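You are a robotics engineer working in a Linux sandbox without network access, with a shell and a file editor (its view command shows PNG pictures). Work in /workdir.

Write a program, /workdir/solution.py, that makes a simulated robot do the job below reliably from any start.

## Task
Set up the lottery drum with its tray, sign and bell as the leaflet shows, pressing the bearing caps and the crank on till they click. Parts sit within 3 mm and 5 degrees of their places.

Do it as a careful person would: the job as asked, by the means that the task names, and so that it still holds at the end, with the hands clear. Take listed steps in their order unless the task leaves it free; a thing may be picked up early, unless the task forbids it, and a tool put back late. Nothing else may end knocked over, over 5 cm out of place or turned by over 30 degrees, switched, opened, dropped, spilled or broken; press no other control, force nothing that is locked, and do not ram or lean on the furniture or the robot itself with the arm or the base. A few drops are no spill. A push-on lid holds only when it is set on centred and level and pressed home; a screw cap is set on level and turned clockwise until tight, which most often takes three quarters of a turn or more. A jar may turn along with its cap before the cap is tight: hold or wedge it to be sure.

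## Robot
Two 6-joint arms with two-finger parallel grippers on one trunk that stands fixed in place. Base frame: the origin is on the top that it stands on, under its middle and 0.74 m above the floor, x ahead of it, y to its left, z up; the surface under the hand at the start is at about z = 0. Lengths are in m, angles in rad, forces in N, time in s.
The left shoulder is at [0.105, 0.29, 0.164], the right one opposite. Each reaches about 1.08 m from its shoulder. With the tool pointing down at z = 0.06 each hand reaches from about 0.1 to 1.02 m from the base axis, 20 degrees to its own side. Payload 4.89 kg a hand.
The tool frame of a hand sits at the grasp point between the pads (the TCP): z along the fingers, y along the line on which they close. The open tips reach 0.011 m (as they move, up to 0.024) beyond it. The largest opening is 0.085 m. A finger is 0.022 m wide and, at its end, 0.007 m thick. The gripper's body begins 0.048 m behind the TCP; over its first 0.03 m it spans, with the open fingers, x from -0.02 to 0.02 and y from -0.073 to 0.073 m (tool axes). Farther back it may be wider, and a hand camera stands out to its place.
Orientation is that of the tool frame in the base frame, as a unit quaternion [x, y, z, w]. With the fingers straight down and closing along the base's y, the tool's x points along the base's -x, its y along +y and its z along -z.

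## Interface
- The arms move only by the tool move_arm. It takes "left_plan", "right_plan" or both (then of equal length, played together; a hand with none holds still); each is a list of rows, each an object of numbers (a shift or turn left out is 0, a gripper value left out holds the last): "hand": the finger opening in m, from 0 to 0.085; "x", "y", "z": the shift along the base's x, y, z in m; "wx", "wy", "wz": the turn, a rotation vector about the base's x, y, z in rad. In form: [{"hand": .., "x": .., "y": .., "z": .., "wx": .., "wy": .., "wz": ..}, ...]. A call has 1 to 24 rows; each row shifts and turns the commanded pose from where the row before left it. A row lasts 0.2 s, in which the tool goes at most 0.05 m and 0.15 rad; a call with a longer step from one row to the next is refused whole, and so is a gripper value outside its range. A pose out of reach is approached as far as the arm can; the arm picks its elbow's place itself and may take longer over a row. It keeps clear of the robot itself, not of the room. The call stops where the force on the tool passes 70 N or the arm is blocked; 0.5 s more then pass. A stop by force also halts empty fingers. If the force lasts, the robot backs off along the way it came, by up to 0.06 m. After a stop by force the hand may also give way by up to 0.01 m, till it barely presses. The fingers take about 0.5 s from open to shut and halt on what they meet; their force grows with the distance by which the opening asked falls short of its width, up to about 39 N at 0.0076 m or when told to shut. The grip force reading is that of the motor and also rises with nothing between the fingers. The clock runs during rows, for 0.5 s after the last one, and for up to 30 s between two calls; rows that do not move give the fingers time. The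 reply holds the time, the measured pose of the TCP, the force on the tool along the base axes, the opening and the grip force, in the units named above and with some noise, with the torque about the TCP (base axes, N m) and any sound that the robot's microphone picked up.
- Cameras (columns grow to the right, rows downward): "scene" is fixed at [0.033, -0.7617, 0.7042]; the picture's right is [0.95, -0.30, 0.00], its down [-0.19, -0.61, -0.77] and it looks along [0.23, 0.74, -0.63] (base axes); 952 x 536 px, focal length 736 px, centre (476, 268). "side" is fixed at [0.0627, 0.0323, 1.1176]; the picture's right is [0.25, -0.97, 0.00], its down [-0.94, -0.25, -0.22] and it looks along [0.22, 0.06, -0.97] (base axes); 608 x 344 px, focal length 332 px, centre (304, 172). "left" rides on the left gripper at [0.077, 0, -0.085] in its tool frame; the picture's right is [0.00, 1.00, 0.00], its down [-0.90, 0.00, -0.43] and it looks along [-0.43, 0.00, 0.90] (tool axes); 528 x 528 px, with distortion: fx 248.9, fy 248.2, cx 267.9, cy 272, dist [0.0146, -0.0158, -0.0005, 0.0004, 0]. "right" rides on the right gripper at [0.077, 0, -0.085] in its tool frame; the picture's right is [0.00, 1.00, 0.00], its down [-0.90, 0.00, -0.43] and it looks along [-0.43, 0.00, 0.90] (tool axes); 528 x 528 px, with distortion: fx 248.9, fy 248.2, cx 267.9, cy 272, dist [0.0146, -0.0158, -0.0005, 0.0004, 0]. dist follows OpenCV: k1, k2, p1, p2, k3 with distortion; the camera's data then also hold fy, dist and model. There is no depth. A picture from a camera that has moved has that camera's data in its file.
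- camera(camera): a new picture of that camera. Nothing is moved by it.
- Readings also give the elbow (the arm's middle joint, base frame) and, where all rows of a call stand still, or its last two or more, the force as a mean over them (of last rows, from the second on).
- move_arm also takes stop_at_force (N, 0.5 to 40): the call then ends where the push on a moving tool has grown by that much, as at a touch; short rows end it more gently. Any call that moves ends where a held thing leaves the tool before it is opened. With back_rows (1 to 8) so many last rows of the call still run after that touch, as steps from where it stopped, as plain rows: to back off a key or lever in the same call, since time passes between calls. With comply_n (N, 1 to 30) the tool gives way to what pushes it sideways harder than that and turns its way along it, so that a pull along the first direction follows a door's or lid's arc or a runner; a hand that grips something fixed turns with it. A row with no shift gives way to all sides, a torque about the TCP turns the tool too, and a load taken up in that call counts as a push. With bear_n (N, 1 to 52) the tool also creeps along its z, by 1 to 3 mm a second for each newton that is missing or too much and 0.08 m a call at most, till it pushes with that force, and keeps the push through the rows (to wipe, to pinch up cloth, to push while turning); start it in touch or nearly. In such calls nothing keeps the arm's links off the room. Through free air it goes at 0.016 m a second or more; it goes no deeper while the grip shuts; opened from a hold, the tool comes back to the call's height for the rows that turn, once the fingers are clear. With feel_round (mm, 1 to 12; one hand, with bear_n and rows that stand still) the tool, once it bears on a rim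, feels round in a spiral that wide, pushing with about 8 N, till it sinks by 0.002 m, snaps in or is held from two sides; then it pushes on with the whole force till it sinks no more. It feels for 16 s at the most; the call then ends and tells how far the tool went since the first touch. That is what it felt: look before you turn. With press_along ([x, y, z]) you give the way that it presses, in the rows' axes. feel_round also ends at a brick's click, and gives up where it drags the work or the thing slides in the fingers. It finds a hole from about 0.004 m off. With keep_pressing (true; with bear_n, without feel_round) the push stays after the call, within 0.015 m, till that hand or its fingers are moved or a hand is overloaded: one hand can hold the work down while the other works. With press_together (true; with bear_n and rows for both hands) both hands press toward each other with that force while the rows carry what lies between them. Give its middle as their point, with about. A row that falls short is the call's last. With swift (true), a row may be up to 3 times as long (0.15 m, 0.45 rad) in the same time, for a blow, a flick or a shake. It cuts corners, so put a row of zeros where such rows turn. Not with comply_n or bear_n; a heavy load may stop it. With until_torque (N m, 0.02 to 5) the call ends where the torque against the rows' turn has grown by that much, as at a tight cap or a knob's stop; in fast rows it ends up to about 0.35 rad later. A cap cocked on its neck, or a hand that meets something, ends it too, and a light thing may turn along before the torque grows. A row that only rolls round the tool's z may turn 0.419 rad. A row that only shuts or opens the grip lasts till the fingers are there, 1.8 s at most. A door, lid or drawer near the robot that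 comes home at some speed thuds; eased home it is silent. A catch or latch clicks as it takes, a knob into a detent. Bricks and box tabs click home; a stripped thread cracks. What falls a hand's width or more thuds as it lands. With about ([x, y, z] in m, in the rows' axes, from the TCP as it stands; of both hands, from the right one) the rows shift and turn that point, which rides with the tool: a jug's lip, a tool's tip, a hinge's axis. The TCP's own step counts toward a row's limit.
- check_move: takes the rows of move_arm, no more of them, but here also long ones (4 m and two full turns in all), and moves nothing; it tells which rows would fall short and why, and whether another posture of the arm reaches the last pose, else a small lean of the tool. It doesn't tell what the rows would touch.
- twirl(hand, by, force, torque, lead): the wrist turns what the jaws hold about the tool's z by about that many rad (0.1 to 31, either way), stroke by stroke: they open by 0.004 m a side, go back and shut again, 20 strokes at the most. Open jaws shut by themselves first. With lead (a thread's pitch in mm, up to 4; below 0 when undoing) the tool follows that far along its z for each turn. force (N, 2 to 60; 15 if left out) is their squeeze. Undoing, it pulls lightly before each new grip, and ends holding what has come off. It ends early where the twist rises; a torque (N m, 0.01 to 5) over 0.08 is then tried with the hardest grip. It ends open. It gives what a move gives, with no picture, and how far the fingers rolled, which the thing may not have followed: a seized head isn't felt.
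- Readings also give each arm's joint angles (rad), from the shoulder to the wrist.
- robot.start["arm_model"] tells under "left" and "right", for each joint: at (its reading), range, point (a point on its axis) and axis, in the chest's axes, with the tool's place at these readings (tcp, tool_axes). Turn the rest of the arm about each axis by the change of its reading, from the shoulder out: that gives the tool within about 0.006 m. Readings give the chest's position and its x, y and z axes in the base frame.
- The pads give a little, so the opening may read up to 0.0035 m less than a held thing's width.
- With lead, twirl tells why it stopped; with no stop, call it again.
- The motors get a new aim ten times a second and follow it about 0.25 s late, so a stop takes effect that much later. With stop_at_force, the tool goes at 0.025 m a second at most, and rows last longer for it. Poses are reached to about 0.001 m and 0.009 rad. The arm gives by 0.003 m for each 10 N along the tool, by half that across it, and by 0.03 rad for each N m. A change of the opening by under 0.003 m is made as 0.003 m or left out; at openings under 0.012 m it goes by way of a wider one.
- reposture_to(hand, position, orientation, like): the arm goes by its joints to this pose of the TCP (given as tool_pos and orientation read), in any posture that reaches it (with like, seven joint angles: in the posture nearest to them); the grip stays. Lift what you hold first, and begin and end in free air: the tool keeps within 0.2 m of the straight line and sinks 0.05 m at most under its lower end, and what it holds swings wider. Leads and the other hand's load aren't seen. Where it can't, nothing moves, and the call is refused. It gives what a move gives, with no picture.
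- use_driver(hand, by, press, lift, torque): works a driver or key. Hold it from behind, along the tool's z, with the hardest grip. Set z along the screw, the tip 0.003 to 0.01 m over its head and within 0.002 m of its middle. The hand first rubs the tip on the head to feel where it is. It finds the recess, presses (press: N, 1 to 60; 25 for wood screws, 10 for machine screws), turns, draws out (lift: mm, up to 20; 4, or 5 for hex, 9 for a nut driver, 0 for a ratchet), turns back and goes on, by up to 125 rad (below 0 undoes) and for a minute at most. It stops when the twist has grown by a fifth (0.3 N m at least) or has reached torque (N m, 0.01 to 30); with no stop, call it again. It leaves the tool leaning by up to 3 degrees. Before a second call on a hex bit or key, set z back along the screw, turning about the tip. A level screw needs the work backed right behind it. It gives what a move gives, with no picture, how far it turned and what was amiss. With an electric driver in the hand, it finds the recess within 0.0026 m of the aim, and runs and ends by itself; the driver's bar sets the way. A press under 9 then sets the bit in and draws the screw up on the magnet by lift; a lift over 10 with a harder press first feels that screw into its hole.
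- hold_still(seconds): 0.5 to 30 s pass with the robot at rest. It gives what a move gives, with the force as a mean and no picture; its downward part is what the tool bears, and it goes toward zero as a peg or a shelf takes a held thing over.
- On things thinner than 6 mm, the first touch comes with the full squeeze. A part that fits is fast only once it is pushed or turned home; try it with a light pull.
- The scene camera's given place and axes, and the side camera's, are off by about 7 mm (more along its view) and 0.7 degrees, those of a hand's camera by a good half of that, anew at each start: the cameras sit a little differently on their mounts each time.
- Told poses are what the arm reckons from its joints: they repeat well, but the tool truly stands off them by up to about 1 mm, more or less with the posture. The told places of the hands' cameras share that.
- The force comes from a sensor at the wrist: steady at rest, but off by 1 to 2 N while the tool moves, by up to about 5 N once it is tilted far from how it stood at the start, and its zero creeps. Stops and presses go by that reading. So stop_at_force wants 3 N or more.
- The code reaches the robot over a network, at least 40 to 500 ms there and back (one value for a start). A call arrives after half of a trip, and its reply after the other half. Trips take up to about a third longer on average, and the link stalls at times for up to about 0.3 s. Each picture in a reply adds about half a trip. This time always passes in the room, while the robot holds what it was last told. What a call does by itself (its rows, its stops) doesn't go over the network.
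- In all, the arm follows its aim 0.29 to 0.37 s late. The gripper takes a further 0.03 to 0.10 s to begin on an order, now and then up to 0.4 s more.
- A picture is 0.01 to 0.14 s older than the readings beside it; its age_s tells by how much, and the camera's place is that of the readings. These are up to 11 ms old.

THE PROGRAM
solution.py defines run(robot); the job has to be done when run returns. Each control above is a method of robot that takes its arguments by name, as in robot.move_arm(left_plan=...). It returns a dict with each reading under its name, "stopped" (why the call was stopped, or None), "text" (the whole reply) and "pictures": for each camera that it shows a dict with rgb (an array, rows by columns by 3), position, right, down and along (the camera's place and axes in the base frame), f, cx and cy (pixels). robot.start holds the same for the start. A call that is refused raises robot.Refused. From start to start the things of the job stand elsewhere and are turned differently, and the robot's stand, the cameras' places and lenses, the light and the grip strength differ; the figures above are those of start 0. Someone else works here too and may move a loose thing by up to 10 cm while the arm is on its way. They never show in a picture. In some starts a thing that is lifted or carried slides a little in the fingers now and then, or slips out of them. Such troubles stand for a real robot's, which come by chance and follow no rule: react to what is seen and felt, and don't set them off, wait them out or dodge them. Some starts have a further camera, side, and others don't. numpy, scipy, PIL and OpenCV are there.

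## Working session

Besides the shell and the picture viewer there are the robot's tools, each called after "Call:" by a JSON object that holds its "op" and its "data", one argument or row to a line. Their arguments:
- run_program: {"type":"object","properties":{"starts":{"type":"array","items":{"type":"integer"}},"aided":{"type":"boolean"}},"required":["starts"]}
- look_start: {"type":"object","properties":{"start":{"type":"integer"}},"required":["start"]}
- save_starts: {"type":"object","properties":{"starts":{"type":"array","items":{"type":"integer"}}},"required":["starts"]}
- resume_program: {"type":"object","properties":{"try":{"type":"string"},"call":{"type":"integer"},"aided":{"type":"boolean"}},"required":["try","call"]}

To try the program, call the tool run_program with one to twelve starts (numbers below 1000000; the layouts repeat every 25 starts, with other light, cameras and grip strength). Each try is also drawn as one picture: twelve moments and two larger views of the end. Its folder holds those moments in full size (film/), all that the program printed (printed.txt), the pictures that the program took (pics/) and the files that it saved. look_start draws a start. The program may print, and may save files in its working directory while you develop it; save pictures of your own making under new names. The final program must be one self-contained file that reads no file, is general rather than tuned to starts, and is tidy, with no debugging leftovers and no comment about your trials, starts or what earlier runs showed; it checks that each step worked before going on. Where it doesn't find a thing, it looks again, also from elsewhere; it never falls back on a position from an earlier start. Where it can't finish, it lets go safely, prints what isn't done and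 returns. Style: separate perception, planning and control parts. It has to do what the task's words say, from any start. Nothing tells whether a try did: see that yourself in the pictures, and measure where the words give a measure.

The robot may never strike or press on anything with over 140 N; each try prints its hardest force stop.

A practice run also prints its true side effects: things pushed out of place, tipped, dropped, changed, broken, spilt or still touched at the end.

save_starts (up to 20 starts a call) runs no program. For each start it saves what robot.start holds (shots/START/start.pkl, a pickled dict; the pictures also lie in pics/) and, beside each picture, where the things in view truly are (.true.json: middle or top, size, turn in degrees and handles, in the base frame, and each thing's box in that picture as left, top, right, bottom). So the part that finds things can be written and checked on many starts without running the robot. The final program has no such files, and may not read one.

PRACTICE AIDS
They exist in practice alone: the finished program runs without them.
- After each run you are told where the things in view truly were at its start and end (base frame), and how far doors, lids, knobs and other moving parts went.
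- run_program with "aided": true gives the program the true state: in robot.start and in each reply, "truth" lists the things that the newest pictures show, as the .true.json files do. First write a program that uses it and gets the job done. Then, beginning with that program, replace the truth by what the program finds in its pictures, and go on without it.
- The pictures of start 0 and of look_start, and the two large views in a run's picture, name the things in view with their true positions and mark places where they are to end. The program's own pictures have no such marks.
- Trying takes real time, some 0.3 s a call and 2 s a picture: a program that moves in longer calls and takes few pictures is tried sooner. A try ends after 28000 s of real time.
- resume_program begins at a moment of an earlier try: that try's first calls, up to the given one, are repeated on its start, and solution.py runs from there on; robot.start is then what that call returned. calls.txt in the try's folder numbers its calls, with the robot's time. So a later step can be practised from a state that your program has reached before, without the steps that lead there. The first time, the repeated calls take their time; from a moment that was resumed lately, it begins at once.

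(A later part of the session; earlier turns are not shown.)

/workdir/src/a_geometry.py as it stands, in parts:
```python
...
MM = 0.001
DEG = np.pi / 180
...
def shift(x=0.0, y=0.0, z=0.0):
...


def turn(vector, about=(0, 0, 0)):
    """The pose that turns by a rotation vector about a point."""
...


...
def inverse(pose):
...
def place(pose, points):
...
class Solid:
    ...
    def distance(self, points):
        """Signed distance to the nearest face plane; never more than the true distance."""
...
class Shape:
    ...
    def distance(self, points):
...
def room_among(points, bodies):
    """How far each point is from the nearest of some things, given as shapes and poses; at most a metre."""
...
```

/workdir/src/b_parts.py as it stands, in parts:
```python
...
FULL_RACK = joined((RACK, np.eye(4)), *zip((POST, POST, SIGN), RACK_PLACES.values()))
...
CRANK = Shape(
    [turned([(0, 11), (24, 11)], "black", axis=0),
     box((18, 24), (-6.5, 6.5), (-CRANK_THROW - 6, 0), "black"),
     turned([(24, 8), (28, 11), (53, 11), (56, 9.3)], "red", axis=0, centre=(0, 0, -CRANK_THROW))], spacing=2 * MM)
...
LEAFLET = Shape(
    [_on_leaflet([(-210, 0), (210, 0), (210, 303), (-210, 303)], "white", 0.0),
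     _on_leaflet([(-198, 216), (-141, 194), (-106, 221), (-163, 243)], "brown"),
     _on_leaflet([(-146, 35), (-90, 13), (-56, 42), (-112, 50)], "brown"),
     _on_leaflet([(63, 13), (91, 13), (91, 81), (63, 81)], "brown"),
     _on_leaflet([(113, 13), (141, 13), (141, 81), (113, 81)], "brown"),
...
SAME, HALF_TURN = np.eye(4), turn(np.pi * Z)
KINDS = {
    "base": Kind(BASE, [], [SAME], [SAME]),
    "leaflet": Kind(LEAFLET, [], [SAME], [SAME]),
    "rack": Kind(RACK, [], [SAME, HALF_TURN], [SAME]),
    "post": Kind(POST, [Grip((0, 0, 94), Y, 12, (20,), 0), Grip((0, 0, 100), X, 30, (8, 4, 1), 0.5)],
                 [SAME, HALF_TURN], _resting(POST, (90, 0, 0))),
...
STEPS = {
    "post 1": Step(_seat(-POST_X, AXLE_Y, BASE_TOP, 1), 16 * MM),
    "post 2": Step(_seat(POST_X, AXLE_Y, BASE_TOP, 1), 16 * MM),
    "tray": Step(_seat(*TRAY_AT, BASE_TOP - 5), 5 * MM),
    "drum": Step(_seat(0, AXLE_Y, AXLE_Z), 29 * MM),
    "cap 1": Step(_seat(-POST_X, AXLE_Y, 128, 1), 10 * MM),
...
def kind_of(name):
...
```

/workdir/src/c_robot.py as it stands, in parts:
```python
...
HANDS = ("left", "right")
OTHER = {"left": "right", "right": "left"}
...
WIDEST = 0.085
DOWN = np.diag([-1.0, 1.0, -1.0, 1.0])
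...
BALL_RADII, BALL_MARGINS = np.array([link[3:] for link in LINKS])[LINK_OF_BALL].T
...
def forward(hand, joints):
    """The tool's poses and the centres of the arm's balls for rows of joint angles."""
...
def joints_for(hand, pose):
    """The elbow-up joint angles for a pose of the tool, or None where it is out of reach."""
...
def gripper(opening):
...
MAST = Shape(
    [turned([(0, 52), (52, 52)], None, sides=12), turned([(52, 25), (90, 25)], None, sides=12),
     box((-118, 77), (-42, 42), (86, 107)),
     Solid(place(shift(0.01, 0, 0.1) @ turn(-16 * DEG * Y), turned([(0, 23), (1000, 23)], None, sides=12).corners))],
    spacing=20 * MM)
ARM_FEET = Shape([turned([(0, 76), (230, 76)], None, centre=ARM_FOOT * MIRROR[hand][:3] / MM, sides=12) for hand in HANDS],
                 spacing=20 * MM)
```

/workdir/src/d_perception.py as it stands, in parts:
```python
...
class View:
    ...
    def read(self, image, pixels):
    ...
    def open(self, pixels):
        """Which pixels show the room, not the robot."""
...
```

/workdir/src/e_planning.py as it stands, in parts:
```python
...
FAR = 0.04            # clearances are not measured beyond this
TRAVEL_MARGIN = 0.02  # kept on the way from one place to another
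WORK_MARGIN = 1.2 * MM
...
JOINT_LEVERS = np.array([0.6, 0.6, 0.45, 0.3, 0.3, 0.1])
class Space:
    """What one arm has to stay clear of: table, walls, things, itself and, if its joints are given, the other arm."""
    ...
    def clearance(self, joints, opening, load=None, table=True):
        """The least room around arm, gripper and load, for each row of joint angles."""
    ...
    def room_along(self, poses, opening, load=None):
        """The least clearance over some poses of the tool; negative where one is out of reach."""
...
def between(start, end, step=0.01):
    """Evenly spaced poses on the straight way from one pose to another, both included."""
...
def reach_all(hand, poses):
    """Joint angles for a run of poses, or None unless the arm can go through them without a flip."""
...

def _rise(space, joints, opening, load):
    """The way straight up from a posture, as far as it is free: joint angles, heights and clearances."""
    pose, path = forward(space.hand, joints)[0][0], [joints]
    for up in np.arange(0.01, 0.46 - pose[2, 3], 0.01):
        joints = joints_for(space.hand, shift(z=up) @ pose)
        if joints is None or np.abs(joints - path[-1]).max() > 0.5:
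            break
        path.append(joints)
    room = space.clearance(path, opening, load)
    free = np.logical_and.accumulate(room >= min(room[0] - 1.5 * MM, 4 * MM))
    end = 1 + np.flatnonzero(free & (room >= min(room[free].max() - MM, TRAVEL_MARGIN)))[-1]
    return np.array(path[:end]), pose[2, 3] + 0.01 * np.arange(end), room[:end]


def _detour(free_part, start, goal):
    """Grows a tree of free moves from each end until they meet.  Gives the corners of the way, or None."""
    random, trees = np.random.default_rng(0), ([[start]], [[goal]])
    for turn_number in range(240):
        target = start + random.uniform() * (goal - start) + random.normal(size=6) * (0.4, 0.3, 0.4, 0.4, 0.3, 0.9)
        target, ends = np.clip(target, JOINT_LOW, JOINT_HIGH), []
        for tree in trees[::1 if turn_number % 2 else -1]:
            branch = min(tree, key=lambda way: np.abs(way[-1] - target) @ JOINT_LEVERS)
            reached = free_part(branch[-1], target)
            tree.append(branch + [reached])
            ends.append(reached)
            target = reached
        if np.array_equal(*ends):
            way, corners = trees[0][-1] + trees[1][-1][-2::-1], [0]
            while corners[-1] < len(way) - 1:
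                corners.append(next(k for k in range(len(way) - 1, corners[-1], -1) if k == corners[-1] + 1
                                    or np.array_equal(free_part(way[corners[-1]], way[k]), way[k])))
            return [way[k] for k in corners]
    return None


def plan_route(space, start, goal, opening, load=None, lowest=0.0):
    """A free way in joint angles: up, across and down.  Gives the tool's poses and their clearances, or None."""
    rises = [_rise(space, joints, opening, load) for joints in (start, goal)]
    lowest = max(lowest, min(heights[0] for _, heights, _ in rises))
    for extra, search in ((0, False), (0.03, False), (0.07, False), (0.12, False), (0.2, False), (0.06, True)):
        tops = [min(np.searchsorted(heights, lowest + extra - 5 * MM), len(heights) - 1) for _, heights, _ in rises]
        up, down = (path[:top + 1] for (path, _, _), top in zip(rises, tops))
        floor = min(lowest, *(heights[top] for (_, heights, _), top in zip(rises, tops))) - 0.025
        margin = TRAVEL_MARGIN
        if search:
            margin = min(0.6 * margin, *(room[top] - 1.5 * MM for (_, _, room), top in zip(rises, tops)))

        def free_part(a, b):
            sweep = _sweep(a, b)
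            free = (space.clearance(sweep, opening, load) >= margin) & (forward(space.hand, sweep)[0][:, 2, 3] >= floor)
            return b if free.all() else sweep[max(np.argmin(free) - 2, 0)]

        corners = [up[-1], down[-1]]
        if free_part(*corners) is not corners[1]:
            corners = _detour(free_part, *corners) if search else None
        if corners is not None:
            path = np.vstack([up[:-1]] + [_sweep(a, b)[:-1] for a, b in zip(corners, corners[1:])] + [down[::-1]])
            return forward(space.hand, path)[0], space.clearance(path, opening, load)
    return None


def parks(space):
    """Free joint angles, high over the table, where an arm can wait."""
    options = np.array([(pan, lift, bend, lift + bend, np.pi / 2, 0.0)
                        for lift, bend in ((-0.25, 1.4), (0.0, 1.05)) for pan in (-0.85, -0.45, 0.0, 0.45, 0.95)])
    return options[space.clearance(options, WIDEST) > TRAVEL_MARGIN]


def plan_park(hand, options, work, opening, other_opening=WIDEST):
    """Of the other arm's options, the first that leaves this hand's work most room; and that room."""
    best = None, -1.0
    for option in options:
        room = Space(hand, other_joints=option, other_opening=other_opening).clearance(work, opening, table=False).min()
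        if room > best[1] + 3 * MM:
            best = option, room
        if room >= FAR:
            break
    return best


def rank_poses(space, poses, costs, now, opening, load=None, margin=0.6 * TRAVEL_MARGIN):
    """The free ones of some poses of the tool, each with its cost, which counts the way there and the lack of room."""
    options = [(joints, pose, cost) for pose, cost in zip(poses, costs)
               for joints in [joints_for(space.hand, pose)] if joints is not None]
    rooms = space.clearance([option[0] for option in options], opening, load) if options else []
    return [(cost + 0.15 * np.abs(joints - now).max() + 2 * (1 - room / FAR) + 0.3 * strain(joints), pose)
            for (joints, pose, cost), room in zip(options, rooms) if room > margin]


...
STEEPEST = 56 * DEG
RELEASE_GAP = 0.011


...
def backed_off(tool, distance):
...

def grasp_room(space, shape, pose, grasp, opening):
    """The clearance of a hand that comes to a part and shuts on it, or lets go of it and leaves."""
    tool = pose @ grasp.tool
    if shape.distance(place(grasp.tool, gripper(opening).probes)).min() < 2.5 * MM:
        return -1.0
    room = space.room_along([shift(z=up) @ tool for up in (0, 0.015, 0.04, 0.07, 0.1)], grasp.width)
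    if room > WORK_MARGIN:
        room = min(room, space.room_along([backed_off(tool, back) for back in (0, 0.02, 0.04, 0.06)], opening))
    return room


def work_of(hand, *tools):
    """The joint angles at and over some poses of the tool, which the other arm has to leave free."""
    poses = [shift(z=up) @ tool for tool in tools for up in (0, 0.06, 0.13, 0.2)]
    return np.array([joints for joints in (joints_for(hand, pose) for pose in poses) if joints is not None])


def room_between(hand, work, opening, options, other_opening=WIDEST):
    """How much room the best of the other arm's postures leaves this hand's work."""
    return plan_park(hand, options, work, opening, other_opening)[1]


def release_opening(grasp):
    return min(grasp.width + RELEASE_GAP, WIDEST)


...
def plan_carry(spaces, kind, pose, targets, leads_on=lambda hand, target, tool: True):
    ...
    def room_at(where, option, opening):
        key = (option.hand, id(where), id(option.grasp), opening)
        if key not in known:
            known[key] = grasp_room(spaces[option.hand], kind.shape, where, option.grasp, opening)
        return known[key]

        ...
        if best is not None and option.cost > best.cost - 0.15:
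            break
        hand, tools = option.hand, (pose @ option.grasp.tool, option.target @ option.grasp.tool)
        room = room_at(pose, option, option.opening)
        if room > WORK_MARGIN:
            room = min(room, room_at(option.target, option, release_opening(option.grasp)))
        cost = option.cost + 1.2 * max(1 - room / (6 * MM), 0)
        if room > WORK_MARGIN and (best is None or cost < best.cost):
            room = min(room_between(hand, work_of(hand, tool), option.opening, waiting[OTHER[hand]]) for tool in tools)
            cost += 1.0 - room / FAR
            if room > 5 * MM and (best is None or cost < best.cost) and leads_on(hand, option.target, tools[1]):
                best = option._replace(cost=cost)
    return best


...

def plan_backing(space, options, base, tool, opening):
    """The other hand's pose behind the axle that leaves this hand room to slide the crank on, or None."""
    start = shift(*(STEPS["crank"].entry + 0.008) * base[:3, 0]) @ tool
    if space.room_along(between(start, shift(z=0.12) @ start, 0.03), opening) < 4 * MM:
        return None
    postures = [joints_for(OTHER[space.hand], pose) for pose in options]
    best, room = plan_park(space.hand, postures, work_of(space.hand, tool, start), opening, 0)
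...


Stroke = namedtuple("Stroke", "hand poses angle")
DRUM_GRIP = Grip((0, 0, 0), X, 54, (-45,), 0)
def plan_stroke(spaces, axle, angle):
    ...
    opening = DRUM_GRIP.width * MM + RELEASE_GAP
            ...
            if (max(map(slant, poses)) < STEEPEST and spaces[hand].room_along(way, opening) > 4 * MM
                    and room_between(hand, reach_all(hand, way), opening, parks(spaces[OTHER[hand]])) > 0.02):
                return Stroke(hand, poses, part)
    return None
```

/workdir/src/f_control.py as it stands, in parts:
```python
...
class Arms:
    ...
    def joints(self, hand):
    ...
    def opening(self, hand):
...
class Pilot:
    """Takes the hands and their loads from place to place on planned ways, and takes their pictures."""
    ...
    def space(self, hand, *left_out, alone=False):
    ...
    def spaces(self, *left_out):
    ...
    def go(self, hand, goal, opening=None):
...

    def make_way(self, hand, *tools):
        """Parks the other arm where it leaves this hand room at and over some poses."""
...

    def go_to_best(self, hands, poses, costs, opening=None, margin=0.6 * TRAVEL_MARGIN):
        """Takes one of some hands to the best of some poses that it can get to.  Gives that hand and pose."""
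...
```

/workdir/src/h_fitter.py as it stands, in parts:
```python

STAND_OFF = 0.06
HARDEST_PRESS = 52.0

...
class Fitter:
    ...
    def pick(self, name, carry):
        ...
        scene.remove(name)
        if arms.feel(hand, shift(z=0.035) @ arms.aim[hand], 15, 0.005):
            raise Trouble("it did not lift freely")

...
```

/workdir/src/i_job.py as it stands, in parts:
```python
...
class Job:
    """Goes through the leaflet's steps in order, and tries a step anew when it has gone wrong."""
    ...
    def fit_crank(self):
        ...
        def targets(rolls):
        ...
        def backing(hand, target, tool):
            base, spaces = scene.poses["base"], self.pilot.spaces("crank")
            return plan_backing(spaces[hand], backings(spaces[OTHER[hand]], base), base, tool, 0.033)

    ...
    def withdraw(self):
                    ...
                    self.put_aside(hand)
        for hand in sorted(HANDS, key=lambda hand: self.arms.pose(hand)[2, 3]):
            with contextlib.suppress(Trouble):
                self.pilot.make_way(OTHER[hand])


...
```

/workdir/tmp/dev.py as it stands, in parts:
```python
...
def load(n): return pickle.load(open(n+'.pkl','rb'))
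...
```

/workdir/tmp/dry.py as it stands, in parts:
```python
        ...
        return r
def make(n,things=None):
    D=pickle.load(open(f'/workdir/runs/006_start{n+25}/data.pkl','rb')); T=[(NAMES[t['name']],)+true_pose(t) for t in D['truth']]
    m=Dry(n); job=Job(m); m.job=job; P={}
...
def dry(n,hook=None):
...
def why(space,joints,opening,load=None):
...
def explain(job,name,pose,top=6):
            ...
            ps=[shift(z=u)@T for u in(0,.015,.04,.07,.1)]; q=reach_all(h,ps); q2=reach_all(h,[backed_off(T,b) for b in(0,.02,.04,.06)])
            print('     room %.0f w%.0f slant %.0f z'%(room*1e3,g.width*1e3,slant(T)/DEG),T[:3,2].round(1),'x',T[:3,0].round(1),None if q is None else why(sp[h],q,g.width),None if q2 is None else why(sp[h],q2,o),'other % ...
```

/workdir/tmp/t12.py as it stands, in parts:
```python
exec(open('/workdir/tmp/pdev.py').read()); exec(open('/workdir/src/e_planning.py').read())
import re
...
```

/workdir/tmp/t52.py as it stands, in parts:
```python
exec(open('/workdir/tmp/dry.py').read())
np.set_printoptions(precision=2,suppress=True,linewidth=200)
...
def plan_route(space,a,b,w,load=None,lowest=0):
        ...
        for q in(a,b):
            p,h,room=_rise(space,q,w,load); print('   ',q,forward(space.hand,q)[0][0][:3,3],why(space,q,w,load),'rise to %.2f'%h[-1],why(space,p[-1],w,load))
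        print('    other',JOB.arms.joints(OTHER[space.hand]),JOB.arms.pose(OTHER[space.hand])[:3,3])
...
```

```bash
cd /workdir && python - <<'E'
p='tmp/dry.py'; s=open(p).read()
s=s.replace("def make(n,things=None):\n","""@functools.lru_cache(None)
def known(): return [make(n).true for n in range(12)]
def synth(seed):
    R=np.random.default_rng(seed); job=make(seed%12); L=job.true['leaflet']; K=known()
    balls=np.vstack([forward(h,job.arms.joints(h))[1][0] for h in HANDS]); rad=np.tile(BALL_RADII,2)
    while True:
        P={'leaflet':L}; B=[(LEAFLET,L),(MAST,SAME),(ARM_FEET,SAME)]
        for k in 'base drum rack crank bell tray'.split()+['cap 1','cap 2']:
            sh=FULL_RACK if k=='rack' else kind_of(k).shape
            for _ in range(30):
                src=K[R.integers(12)]; p=L@inverse(src['leaflet'])@src[k if k[:3]!='cap' else 'cap %d'%R.integers(1,3)]
                a=R.uniform(-180,180) if k[:3] in('cap','tra') else R.uniform(-12,12)+(90*R.integers(4) if k=='base' and R.uniform()<0.4 else 0)
                p=shift(*R.uniform(-0.025,0.025,2))@turn(a*DEG*Z,place(p,sh.centre))@p; pts=place(p,sh.probes)
                if room_among(pts,B).min()>0.013 and min(room_among(place(q,o.probes),[(sh,p)]).min() for o,q in B)>0.013 and (np.linalg.norm(pts[:,None]-balls,axis=2)-rad).min()>0.01: break
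            else: break
            P[k]=p; B.append((sh,p))
        else: break
    job.true=P; return job
def make(n,things=None):
    if n>=100: return synth(n)
""")
open(p,'w').write(s)

p='src/e_planning.py'; s=open(p).read()
old=s[s.index("def _rise("):s.index("def _detour(")]
new='''def _rise(space, joints, opening, load, lowest):
    """The free way up from a posture, if need be back from under something first: joint angles, heights and clearances."""
    pose, ways = forward(space.hand, joints)[0][0], []
    for back in (0, 4, 8):
        poses = [backed_off(pose, 0.01 * step) for step in range(back + 1)]
        poses += [shift(z=up) @ poses[-1] for up in np.arange(0.01, 0.46 - poses[-1][2, 3], 0.01)]
        path = [joints]
        for reached in (joints_for(space.hand, pose) for pose in poses[1:]):
            if reached is None or np.abs(reached - path[-1]).max() > 0.5:
                break
            path.append(reached)
        room = space.clearance(path, opening, load)
        free = np.logical_and.accumulate(room >= min(room[0] - 1.5 * MM, 4 * MM))
        end = 1 + np.flatnonzero(free & (room >= min(room[free].max() - MM, TRAVEL_MARGIN)))[-1]
        ways.append((np.array(path[:end]), np.array(poses)[:end, 2, 3], room[:end]))
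        if room[end - 1] >= TRAVEL_MARGIN or poses[end - 1][2, 3] >= lowest:
            break
    return max(ways, key=lambda way: way[2][-1])


'''
s=s.replace(old,new)
s=s.replace("rises = [_rise(space, joints, opening, load) for","rises = [_rise(space, joints, opening, load, lowest) for")
s=s.replace("""                        for lift, bend in ((-0.25, 1.4), (0.0, 1.05)) for pan in (-0.85, -0.45, 0.0, 0.45, 0.95)])""",
"""                        for lift, bend in ((-0.25, 1.4), (0.0, 1.05), (0.0, 0.65))
                        for pan in (-0.85, -0.45, 0.0, 0.45, 0.95, 1.35)])""")
old=s[s.index("def grasp_room("):s.index("def work_of(")]
new='''def grasp_room(space, shape, pose, grasp, opening, taking=False):
    """The clearance of a hand that takes a part from a pose, or that lowers it there and lets go."""
    tool, lifted = pose @ grasp.tool, shift(z=LIFT) @ pose @ grasp.tool
    if shape.distance(place(grasp.tool, gripper(opening).probes)).min() < 2.5 * MM:
        return -1.0
    room = space.room_along([backed_off(tool, back) for back in (0, 0.02, 0.04, STAND_OFF)], opening)
    if room < WORK_MARGIN:
        return room
    above = space.room_along([shift(z=up) @ tool for up in (0, 0.015, 0.04, 0.07, 0.1)], grasp.width)
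    if taking and above < WORK_MARGIN:
        way = [backed_off(lifted, back) for back in (0, 0.02, 0.05, 0.08)]
        above = space.room_along(way + [shift(z=0.05) @ way[-1]], grasp.width, (shape, inverse(grasp.tool)))
    return min(room, above)


'''
s=s.replace(old,new)
s=s.replace("RELEASE_GAP = 0.011\n","RELEASE_GAP, STAND_OFF, LIFT = 0.011, 0.06, 0.021\n")
s=s.replace("where, option.grasp, opening)\n        return known","where, option.grasp, opening, where is pose)\n        return known")
open(p,'w').write(s)
p='src/h_fitter.py'; s=open(p).read()
s=s.replace("STAND_OFF = 0.06\n","").replace("shift(z=0.035) @ arms.aim[hand], 15","shift(z=LIFT) @ arms.aim[hand], 15")
open(p,'w').write(s)
E
sed -i 's/_rise(space,q,w,load)/_rise(space,q,w,load,lowest)/' tmp/t52.py
cat > tmp/par.sh <<'E'
#!/bin/bash
# usage: par.sh script n...
s=$1; shift
printf '%s\n' "$@" | OMP_NUM_THREADS=1 xargs -P 2 -I{} sh -c "timeout 280 python $s {} > /workdir/tmp/par_{}.txt 2>&1 || echo {} TIMEOUT >> /workdir/tmp/par_{}.txt"
for n in "$@"; do cat /workdir/tmp/par_$n.txt; rm /workdir/tmp/par_$n.txt; done
E
chmod +x tmp/par.sh; tmp/par.sh tmp/dry.py 2 7
```

```text
2 OK sim 577 cpu 15 post 1:l/12/0°/0.4 post 2:l/12/0°/0.1 tray:r/50/0°/1.2 drum:r/54/0°/0.2 cap 1:r/19/0°/2.1 cap 1:r/37/15°/1.5 cap 2:l/37/15°/1.5 roll -90 crank:r/22/0°/0.6 roll -0 sign:l/6/0°/0.1 bell:r/16/0°/0.3 roll -0
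7 OK sim 543 cpu 12 post 1:l/12/0°/0.4 post 2:l/12/0°/0.1 tray:r/50/0°/1.3 drum:r/54/0°/0.2 cap 1:l/37/30°/2.2 cap 2:l/37/15°/1.4 roll -90 crank:r/22/0°/0.6 roll -0 sign:l/6/0°/0.2 bell:r/16/15°/0.8 roll -0
```

```bash
cd /workdir && cat > tmp/t52.py <<'E'
exec(open('/workdir/tmp/dry.py').read())
np.set_printoptions(precision=2,suppress=True,linewidth=200)
ATTEMPTS=2
_pr=plan_route
def plan_route(space,a,b,w,load=None,lowest=0):
    r=_pr(space,a,b,w,load,lowest)
    if r is None:
        print('NO ROUTE',space.hand,LOGS[-1:],'pans',np.array(space.pans),'w',round(w,3),'load',load and load.name,[f.name for f in traceback.extract_stack()[-6:-1]])
        for q in(a,b):
            p,h,room=_rise(space,q,w,load,lowest); print('   ',q,forward(space.hand,q)[0][0][:3,3],why(space,q,w,load),'rise to %.2f'%h[-1],why(space,p[-1],w,load))
        print('    other',JOB.arms.joints(OTHER[space.hand]),JOB.arms.pose(OTHER[space.hand])[:3,3])
        G[0]+=1
        if G[0]>3: raise SystemExit
    return r
_cd=Pilot.come_down
def cd(s,hand,goal):
    try: _cd(s,hand,goal)
    except Trouble:
        q=reach_all(hand,between(s.arms.aim[hand],goal)); print('NO WAY DOWN',hand,s.arms.aim[hand][:3,3],goal[:3,3],q is not None and why(s.space(hand),q,s.arms.opening(hand),s.loads[hand])); raise
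Pilot.come_down=cd
_f=Job.fetch
def fe(s,name,targets,lo):
    try: return _f(s,name,targets,lo)
    except Trouble as e:
        if 'no hand can take' in str(e):
            print('PICK',name,s.scene.poses[name][:3,3]); explain(s,name,s.scene.poses[name],3); print('SEAT',targets[0][:3,3]); explain(s,name,targets[0],3); raise SystemExit
        raise
Job.fetch=fe
G=[0]
for n in map(int,sys.argv[1:]):
    G[0]=0; print('==',n)
    try: dry(n)
    except SystemExit: pass
E
tmp/par.sh tmp/t52.py 4
```

```text
== 4
NO ROUTE right ['crank:l/22/20°/1.0'] pans [-3.14  3.14] w 0.0 load None ['look_at', 'go_to_best', 'make_way', 'go', 'go_over']
    [1.09 0.48 1.78 2.24 2.42 2.63] [0.38 0.09 0.13] {'self': 17, 'post5': 16, 'drum8': 13, 'cap9': 13} rise to 0.25 {'self': 17}
    [-0.85 -0.25  1.4   1.15  1.57  0.  ] [ 0.39 -0.6   0.49] {} rise to 0.49 {}
    other [ 0.64  0.39  1.43  1.59  1.31 -0.74] [ 0.41 -0.09  0.21]
NO ROUTE right ['crank:l/22/20°/1.0'] pans [-3.14  3.14] w 0.0 load None ['look_at', 'go_to_best', 'make_way', 'go', 'go_over']
    [1.09 0.48 1.78 2.24 2.42 2.63] [0.38 0.09 0.13] {'self': 17, 'post5': 16, 'drum8': 13, 'cap9': 13} rise to 0.25 {'self': 17}
    [-0.85 -0.25  1.4   1.15  1.57  0.  ] [ 0.39 -0.6   0.49] {} rise to 0.49 {}
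    other [ 0.64  0.39  1.43  1.59  1.31 -0.74] [ 0.41 -0.09  0.21]
NO ROUTE right ['crank:l/22/20°/1.0'] pans [-3.14  3.14] w 0.0 load None ['look_at', 'go_to_best', 'make_way', 'go', 'go_over']
    [1.09 0.48 1.78 2.24 2.42 2.63] [0.38 0.09 0.13] {'self': 17, 'post5': 16, 'drum8': 13, 'cap9': 13} rise to 0.25 {'self': 17}
    [-0.85 -0.25  1.4   1.15  1.57  0.  ] [ 0.39 -0.6   0.49] {} rise to 0.49 {}
    other [ 0.64  0.39  1.43  1.59  1.31 -0.74] [ 0.41 -0.09  0.21]
NO ROUTE right ['crank:l/22/20°/1.0'] pans [-3.14  3.14] w 0.0 load None ['look_at', 'go_to_best', 'make_way', 'go', 'go_over']
    [1.09 0.48 1.78 2.24 2.42 2.63] [0.38 0.09 0.13] {'self': 17, 'post5': 16, 'drum8': 13, 'cap9': 13} rise to 0.25 {'self': 17}
    [-0.85 -0.25  1.4   1.15  1.57  0.  ] [ 0.39 -0.6   0.49] {} rise to 0.49 {}
    other [ 0.64  0.39  1.43  1.59  1.31 -0.74] [ 0.41 -0.09  0.21]
```

```bash
cd /workdir && python - <<'E'
p='src/f_control.py'; s=open(p).read()
old=s[s.index("    def make_way("):s.index("    def go_to_best(")]
new='''    def park(self, hand, work=()):
        """Takes an arm to where it leaves the other one most room, as it stands and in some further postures."""
        arms, now = self.arms, self.arms.joints(hand)
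        options = parks(self.space(hand))
        options = [now] * bool(arms.pose(hand)[2, 3] > 0.4) + list(options[np.argsort(np.abs(options - now) @ JOINT_LEVERS)])
        posture, room = plan_park(OTHER[hand], options, np.vstack([*work, arms.joints(OTHER[hand])]), WIDEST)
        if posture is not None and posture is not now:
            self.go(hand, posture)
        return room

    def make_way(self, hand, *tools):
        """Parks the other arm so that this hand has room at and over some poses; this one goes first if it is in the way."""
        work = work_of(hand, *tools)
        with contextlib.suppress(Trouble):
            if self.park(OTHER[hand], work) > 5 * MM:
                return
        self.park(hand)
        self.park(OTHER[hand], work)

'''
s=s.replace(old,new); open(p,'w').write(s)
p='src/i_job.py'; s=open(p).read()
s=s.replace("""        for hand in sorted(HANDS, key=lambda hand: self.arms.pose(hand)[2, 3]):
            with contextlib.suppress(Trouble):
                self.pilot.make_way(OTHER[hand])
""","""        for hand in 2 * sorted(HANDS, key=lambda hand: self.arms.pose(hand)[2, 3]):
            with contextlib.suppress(Trouble):
                self.pilot.park(hand)
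""")
s=s.replace("base, tool, 0.033)","base, target, tool)")
open(p,'w').write(s)
p='src/e_planning.py'; s=open(p).read()
old=s[s.index("def plan_park("):s.index("def rank_poses(")]
new='''def plan_park(hand, options, work, opening, other_opening=WIDEST, load=None):
    """Of the other arm's options, the first that leaves this hand's work most room; and that room."""
    best = None, -1.0
    for option in options:
        room = Space(hand, other_joints=option, other_opening=other_opening).clearance(work, opening, load, table=False).min()
        if room > best[1] + 3 * MM:
            best = option, room
        if room >= FAR:
            break
    return best


'''
s=s.replace(old,new)
old=s[s.index("def room_between("):s.index("def release_opening(")]
s=s.replace(old,'')
s=s.replace("room_between(hand, work_of(hand, tool), option.opening, waiting[OTHER[hand]])","plan_park(hand, waiting[OTHER[hand]], work_of(hand, tool), option.opening)[1]")
s=s.replace("room_between(hand, reach_all(hand, way), opening, parks(spaces[OTHER[hand]]))","plan_park(hand, parks(spaces[OTHER[hand]]), reach_all(hand, way), opening)[1]")
old=s[s.index("def plan_backing("):s.index("Stroke = namedtuple")]
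new='''def plan_backing(space, options, base, target, tool):
    """The other hand's pose behind the axle that leaves this hand room to bring the crank and slide it on, or None."""
    start, load = shift(*(STEPS["crank"].entry + 0.008) * base[:3, 0]) @ tool, (CRANK, inverse(tool) @ target)
    way, opening = between(start, shift(z=0.2) @ start, 0.03), KINDS["crank"].grips[0].width * MM + RELEASE_GAP
    if space.room_along(way, opening, load) < 4 * MM:
        return None
    postures = [joints_for(OTHER[space.hand], pose) for pose in options]
    best, room = plan_park(space.hand, postures, reach_all(space.hand, [tool] + way), opening, 0, load)
    return next((pose for pose, joints in zip(options, postures) if joints is best and room > TRAVEL_MARGIN), None)


'''
s=s.replace(old,new)
open(p,'w').write(s)
p='tmp/dry.py'; s=open(p).read()
s=s.replace("room_between(h,work_of(h,T),o,parks(sp[OTHER[h]]))","plan_park(h,parks(sp[OTHER[h]]),work_of(h,T),o)[1]")
open(p,'w').write(s)
E
time tmp/par.sh tmp/t52.py 0 1 2 3 4 5 6 7 8 9 10 11
```

```text
== 0
0 OK sim 570 cpu 11 post 1:l/12/0°/0.4 post 2:l/12/0°/0.1 tray:r/50/0°/1.1 drum:r/54/0°/0.1 cap 1:l/37/15°/1.6 cap 2:l/37/15°/1.5 roll -90 crank:r/22/0°/0.6 roll -0 sign:l/6/0°/0.1 bell:r/16/0°/0.1 roll -0
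== 1
1 OK sim 553 cpu 19 post 1:r/12/0°/0.7 post 2:r/12/0°/0.4 tray:r/70/0°/1.5 drum:r/54/0°/0.3 cap 1:r/37/15°/1.7 cap 2:r/37/15°/1.8 roll -70 crank:r/22/20°/1.2 roll 0 sign:r/6/0°/0.5 bell:r/16/0°/0.0 roll 0
== 2
2 OK sim 591 cpu 17 post 1:l/12/0°/0.4 post 2:l/12/0°/0.1 tray:r/50/0°/1.2 drum:r/54/0°/0.2 cap 1:r/19/0°/2.1 cap 1:r/37/15°/1.5 cap 2:l/37/15°/1.5 roll -90 crank:r/22/0°/0.6 roll -0 sign:l/6/0°/0.1 bell:r/16/0°/0.3 roll -0
== 3
3 OK sim 598 cpu 19 post 1:r/12/0°/0.7 post 2:r/12/0°/0.4 tray:r/70/0°/2.0 drum:r/54/0°/0.2 cap 1:r/37/15°/1.8 cap 2:r/37/15°/1.7 roll -90 crank:l/22/0°/0.9 roll 0 sign:r/6/0°/0.4 bell:l/16/15°/1.2 roll 0
== 4
4 OK sim 636 cpu 30 post 1:r/12/0°/0.7 post 2:l/12/0°/0.1 tray:l/70/15°/2.4 drum:r/54/0°/0.1 cap 1:r/37/15°/1.7 cap 2:l/37/15°/1.6 roll -110 crank:l/22/20°/1.0 roll -0 sign:r/6/0°/0.5 bell:l/16/0°/0.6 roll -0
== 5
5 OK sim 592 cpu 14 post 1:l/12/0°/0.3 post 2:l/12/0°/0.0 tray:l/50/0°/1.0 drum:r/54/0°/0.3 cap 1:l/37/15°/1.4 cap 2:r/37/15°/1.9 roll -90 crank:r/22/0°/0.7 roll -0 sign:l/6/0°/0.1 bell:l/16/0°/0.2 roll -0
== 6
6 OK sim 557 cpu 14 post 1:l/12/0°/0.5 post 2:l/12/0°/0.2 tray:l/50/0°/1.2 drum:r/54/0°/0.1 cap 1:r/37/15°/1.9 cap 2:l/37/15°/1.5 roll -90 crank:l/22/0°/0.7 roll -0 sign:l/6/0°/0.2 bell:l/16/0°/0.8 roll -0
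== 7
7 OK sim 560 cpu 15 post 1:l/12/0°/0.4 post 2:l/12/0°/0.1 tray:r/50/0°/1.3 drum:r/54/0°/0.2 cap 1:l/37/30°/2.2 cap 2:l/37/15°/1.4 roll -90 crank:r/22/0°/0.6 roll -0 sign:l/6/0°/0.2 bell:r/16/15°/0.8 roll -0
== 8
MOCK: out of reach left
8 OK sim 572 cpu 15 post 1:l/12/0°/0.5 post 2:l/12/0°/0.1 tray:r/50/0°/1.6 drum:r/54/0°/0.2 cap 1:l/37/15°/1.4 cap 2:l/37/15°/1.7 roll -90 crank:r/22/0°/0.6 roll -0 sign:l/6/0°/0.2 bell:r/16/0°/0.2 roll -0
== 9
MOCK: out of reach left
9 OK sim 611 cpu 21 post 1:l/12/0°/0.5 post 2:l/12/0°/0.2 tray:r/50/0°/1.3 drum:r/54/0°/0.2 cap 1:l/37/15°/1.5 cap 2:l/37/15°/1.6 roll -90 crank:l/22/0°/1.0 roll 0 sign:l/6/0°/0.3 bell:l/16/15°/2.0 roll 0
== 10
10 OK sim 610 cpu 22 post 1:l/12/0°/0.5 post 2:l/12/0°/0.1 tray:r/50/0°/1.2 drum:r/54/0°/0.1 cap 1:r/37/15°/1.7 cap 2:r/37/15°/1.8 roll -90 crank:l/22/0°/0.8 roll -0 sign:r/6/0°/0.5 bell:l/16/0°/0.4 roll -0
== 11
11 OK sim 542 cpu 13 post 1:l/12/0°/0.5 post 2:l/12/0°/0.1 tray:l/50/0°/1.1 drum:r/54/0°/0.2 cap 1:l/37/15°/1.5 cap 2:l/37/15°/1.5 roll -90 crank:l/22/0°/0.7 roll -0 sign:l/6/0°/0.2 bell:l/16/0°/0.6 roll -0
real	1m50.137s
user	3m34.005s
sys	0m0.952s
```

```bash
cd /workdir && sed -i 's/np.clip(target, JOINT_LOW, JOINT_HIGH)/np.clip(target, JOINT_LOW + 0.15, JOINT_HIGH - 0.15)/' src/e_planning.py && time tmp/par.sh tmp/t52.py $(seq 100 135) > tmp/o1.txt; grep -c " OK " tmp/o1.txt; grep -v "^==" tmp/o1.txt | sed -E 's/ OK (sim [0-9]+ cpu [0-9]+).*/ OK \1/' | cut -c1-260
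```

```text
33
100 OK sim 557 cpu 13
101 OK sim 554 cpu 14
102 OK sim 579 cpu 16
103 OK sim 570 cpu 16
104 OK sim 556 cpu 17
105 OK sim 547 cpu 14
106 OK sim 561 cpu 26
107 OK sim 630 cpu 50
108 OK sim 603 cpu 25
109 OK sim 562 cpu 24
110 OK sim 561 cpu 15
PICK cap 1 [0.14 0.35 0.  ]
  left 15 reachable, 0 free; pans [-3.14  3.14]
     room 1 w37 slant 45 z [-0.1  0.7 -0.7] x [ 0.1 -0.7 -0.7] {'self': 2, 'plane2': -51} {'self': 1} other 1
     room 1 w37 slant 45 z [-0.1  0.7 -0.7] x [-0.1  0.7  0.7] {'self': 2, 'plane2': -51} {'self': 1} other 1
     room -2 w37 slant 45 z [-0.1  0.7 -0.7] x [ 0.1 -0.7 -0.7] {'self': -1, 'plane2': -51} {'self': -2} other -2
  right 98 reachable, 0 free; pans [-0.98  3.14]
     room -2 w37 slant 15 z [-0.   0.3 -1. ] x [ 0.2 -1.  -0.3] {'self': 0, 'otherarm': -4} {'self': -2, 'otherarm': -2} other -2
     room -3 w19 slant 30 z [-0.5 -0.1 -0.9] x [ 0.9  0.2 -0.5] {'self': 1, 'otherarm': -1} {'self': -3} other -3
     room -4 w37 slant 15 z [-0.   0.3 -1. ] x [ 0.2 -1.  -0.3] {'self': -2, 'otherarm': -5} {'self': -4, 'otherarm': -4} other -4
SEAT [0.34 0.05 0.13]
  left 112 reachable, 14 free; pans [-3.14  3.14]
     room 3 w37 slant 15 z [ 0.  -0.3 -1. ] x [-0.1  1.  -0.3] {'plane2': 15, 'post7': 3, 'drum10': 4} {'plane2': 18, 'post7': 9, 'drum10': 5} other 40
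     room 3 w37 slant 15 z [ 0.  -0.3 -1. ] x [ 0.1 -1.   0.3] {'plane2': 15, 'post7': 3, 'drum10': 4} {'plane2': 18, 'post7': 9, 'drum10': 5} other 40
     room 3 w37 slant 45 z [ 0.1 -0.7 -0.7] x [-0.1  0.7 -0.7] {'plane2': 22, 'post7': 3, 'drum10': 6} {'post7': 9, 'drum10': 7} other 40
  right 112 reachable, 14 free; pans [-0.98  3.14]
     room 3 w37 slant 45 z [ 0.1 -0.7 -0.7] x [-0.1  0.7 -0.7] {'post7': 3, 'drum10': 6} {'post7': 9, 'drum10': 7} other 40
     room 3 w37 slant 45 z [ 0.1 -0.7 -0.7] x [ 0.1 -0.7  0.7] {'self': 21, 'post7': 3, 'drum10': 6} {'self': 24, 'post7': 9, 'drum10': 7} other 10
     room 3 w37 slant 30 z [ 0.  -0.5 -0.9] x [-0.1  0.9 -0.5] {'post7': 3, 'drum10': 5} {'post7': 9, 'drum10': 5} other 40
112 OK sim 641 cpu 25
113 OK sim 562 cpu 36
114 OK sim 600 cpu 15
115 OK sim 603 cpu 21
116 OK sim 540 cpu 12
117 OK sim 542 cpu 12
118 OK sim 574 cpu 15
119 OK sim 564 cpu 14
120 OK sim 588 cpu 15
121 OK sim 594 cpu 15
122 OK sim 552 cpu 12
123 OK sim 565 cpu 15
124 OK sim 576 cpu 22
125 OK sim 516 cpu 10
126 OK sim 601 cpu 16
127 OK sim 602 cpu 15
NO ROUTE right ['tray:r/50/0°/1.4'] pans [-3.14  3.14] w 0.085 load None ['fetch', 'pick', 'pick', '_approach', 'go_over']
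    [-0.   -0.25  1.4   1.15  1.57  0.  ] [ 0.41 -0.29  0.49] {} rise to 0.49 {}
    [ 1.18  1.1   0.55  1.64  1.57 -0.07] [0.26 0.44 0.09] {'mast13': 18} rise to 0.17 {'mast13': 17}
    other [0.95 0.   1.05 1.05 1.57 0.  ] [ 0.21 -0.02  0.54]
tray: there is no free way for the right hand.
NO ROUTE right ['tray:r/50/0°/1.4'] pans [-3.14  3.14] w 0.085 load None ['fetch', 'pick', 'pick', '_approach', 'go_over']
    [-0.   -0.25  1.4   1.15  1.57  0.  ] [ 0.41 -0.29  0.49] {} rise to 0.49 {}
    [ 1.18  1.1   0.55  1.64  1.57 -0.07] [0.26 0.44 0.09] {'mast13': 18} rise to 0.17 {'mast13': 17}
    other [0.95 0.   1.05 1.05 1.57 0.  ] [ 0.21 -0.02  0.54]
tray: there is no free way for the right hand.
STOPPED gave up on the tray
128 FAILED sim 120 cpu 13 post 1:l/12/0°/0.4 post 2:l/12/0°/0.1 tray:r/50/0°/1.4 tray:r/50/0°/1.4
NO ROUTE left ['crank:l/22/0°/1.1'] pans [-3.14  3.14] w 0.042 load None ['fetch', 'pick', 'pick', '_approach', 'go_over']
    [ 1.35 -0.    0.65  0.65  1.57 -0.  ] [0.   0.06 0.66] {} rise to 0.66 {}
    [ 1.27  0.58  1.49  2.07  1.57 -0.49] [ 0.13 -0.27  0.09] {'otherarm': 27} rise to 0.26 {'otherarm': 23}
    other [ 0.95  0.    0.65  0.65  1.57 -0.  ] [ 0.15 -0.07  0.66]
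crank: there is no free way for the left hand.
129 OK sim 615 cpu 26
130 OK sim 547 cpu 28
NO ROUTE right ['crank:l/22/25°/1.7'] pans [-3.14  3.14] w 0.0 load None ['go_to_best', 'make_way', 'park', 'go', 'go_over']
    [1.1  0.63 1.54 1.56 2.59 0.25] [0.39 0.07 0.12] {'self': 9} rise to 0.14 {'self': 15, 'otherarm': 13}
    [ 1.35 -0.25  1.4   1.15  1.57  0.  ] [ 0.01 -0.05  0.49] {} rise to 0.49 {}
    other [ 0.8   0.61  1.08  1.26  1.5  -0.81] [ 0.39 -0.13  0.21]
131 OK sim 571 cpu 36
132 OK sim 576 cpu 20
PICK crank [ 0.27 -0.25  0.01]
  left 24 reachable, 6 free; pans [-3.14  3.14]
     room 9 w22 slant 0 z [ 0. -0. -1.] x [-0.6  0.8 -0. ] {'plane0': 9} {'plane0': 10} other 40
     room 7 w22 slant 0 z [ 0. -0. -1.] x [-0.6  0.8 -0. ] {'plane0': 7} {'plane0': 8} other 40
     room 6 w22 slant 15 z [-0.2  0.2 -1. ] x [-0.6  0.8  0.3] {'plane0': 6} {'plane0': 7} other 40
  right 18 reachable, 0 free; pans [0.19 3.14]
     room -40 w22 slant 15 z [-0.2  0.2 -1. ] x [-0.6  0.8  0.3] {'self': 15, 'plane0': 1, 'pans': -40} {'self': 15, 'plane0': 2, 'pans': -40} other 16
     room -40 w22 slant 15 z [-0.2  0.2 -1. ] x [-0.6  0.8  0.3] {'self': 14, 'plane0': 4, 'pans': -40} {'self': 15, 'plane0': 5, 'pans': -40} other 16
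     room -40 w22 slant 15 z [-0.2  0.2 -1. ] x [-0.6  0.8  0.3] {'self': 14, 'plane0': 6, 'pans': -40} {'self': 15, 'plane0': 7, 'pans': -40} other 16
SEAT [ 0.21 -0.02  0.12]
  left 27 reachable, 6 free; pans [-3.14  3.14]
     room 18 w22 slant 20 z [ 0.3  0.1 -0.9] x [-0.4  0.9 -0. ] {'plane2': 21, 'post6': 28, 'drum8': 25, 'cap10': 24, 'mast12': 20} {'post6': 28, 'drum8': 21, 'cap10': 25, 'mast12': 18} other 40
     room 17 w22 slant 20 z [ 0.3  0.1 -0.9] x [-0.4  0.9 -0. ] {'plane2': 22, 'post6': 28, 'drum8': 24, 'cap10': 25, 'mast12': 19} {'post6': 28, 'drum8': 20, 'cap10': 25, 'mast12': 17} other 40
     room 16 w22 slant 20 z [ 0.3  0.1 -0.9] x [-0.4  0.9 -0. ] {'plane2': 21, 'post6': 28, 'drum8': 25, 'cap10': 25, 'mast12': 21} {'post6': 28, 'drum8': 21, 'cap10': 25, 'mast12': 16} other 40
  right 36 reachable, 12 free; pans [0.19 3.14]
     room 18 w22 slant 20 z [ 0.3  0.1 -0.9] x [-0.4  0.9 -0. ] {'post6': 28, 'drum8': 25, 'cap10': 25, 'mast12': 20} {'post6': 28, 'drum8': 21, 'cap10': 25, 'mast12': 18} other 40
     room 18 w22 slant 20 z [ 0.3  0.1 -0.9] x [ 0.4 -0.9  0. ] {'post6': 28, 'drum8': 25, 'cap10': 25, 'mast12': 20} {'post6': 28, 'drum8': 21, 'cap10': 25, 'mast12': 18} other 40
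     room 17 w22 slant 20 z [ 0.3  0.1 -0.9] x [-0.4  0.9 -0. ] {'post6': 28, 'drum8': 24, 'cap10': 25, 'mast12': 19} {'post6': 28, 'drum8': 20, 'cap10': 25, 'mast12': 17} other 40
134 OK sim 541 cpu 12
135 OK sim 583 cpu 23
real	6m34.480s
user	12m33.211s
sys	0m3.251s
```

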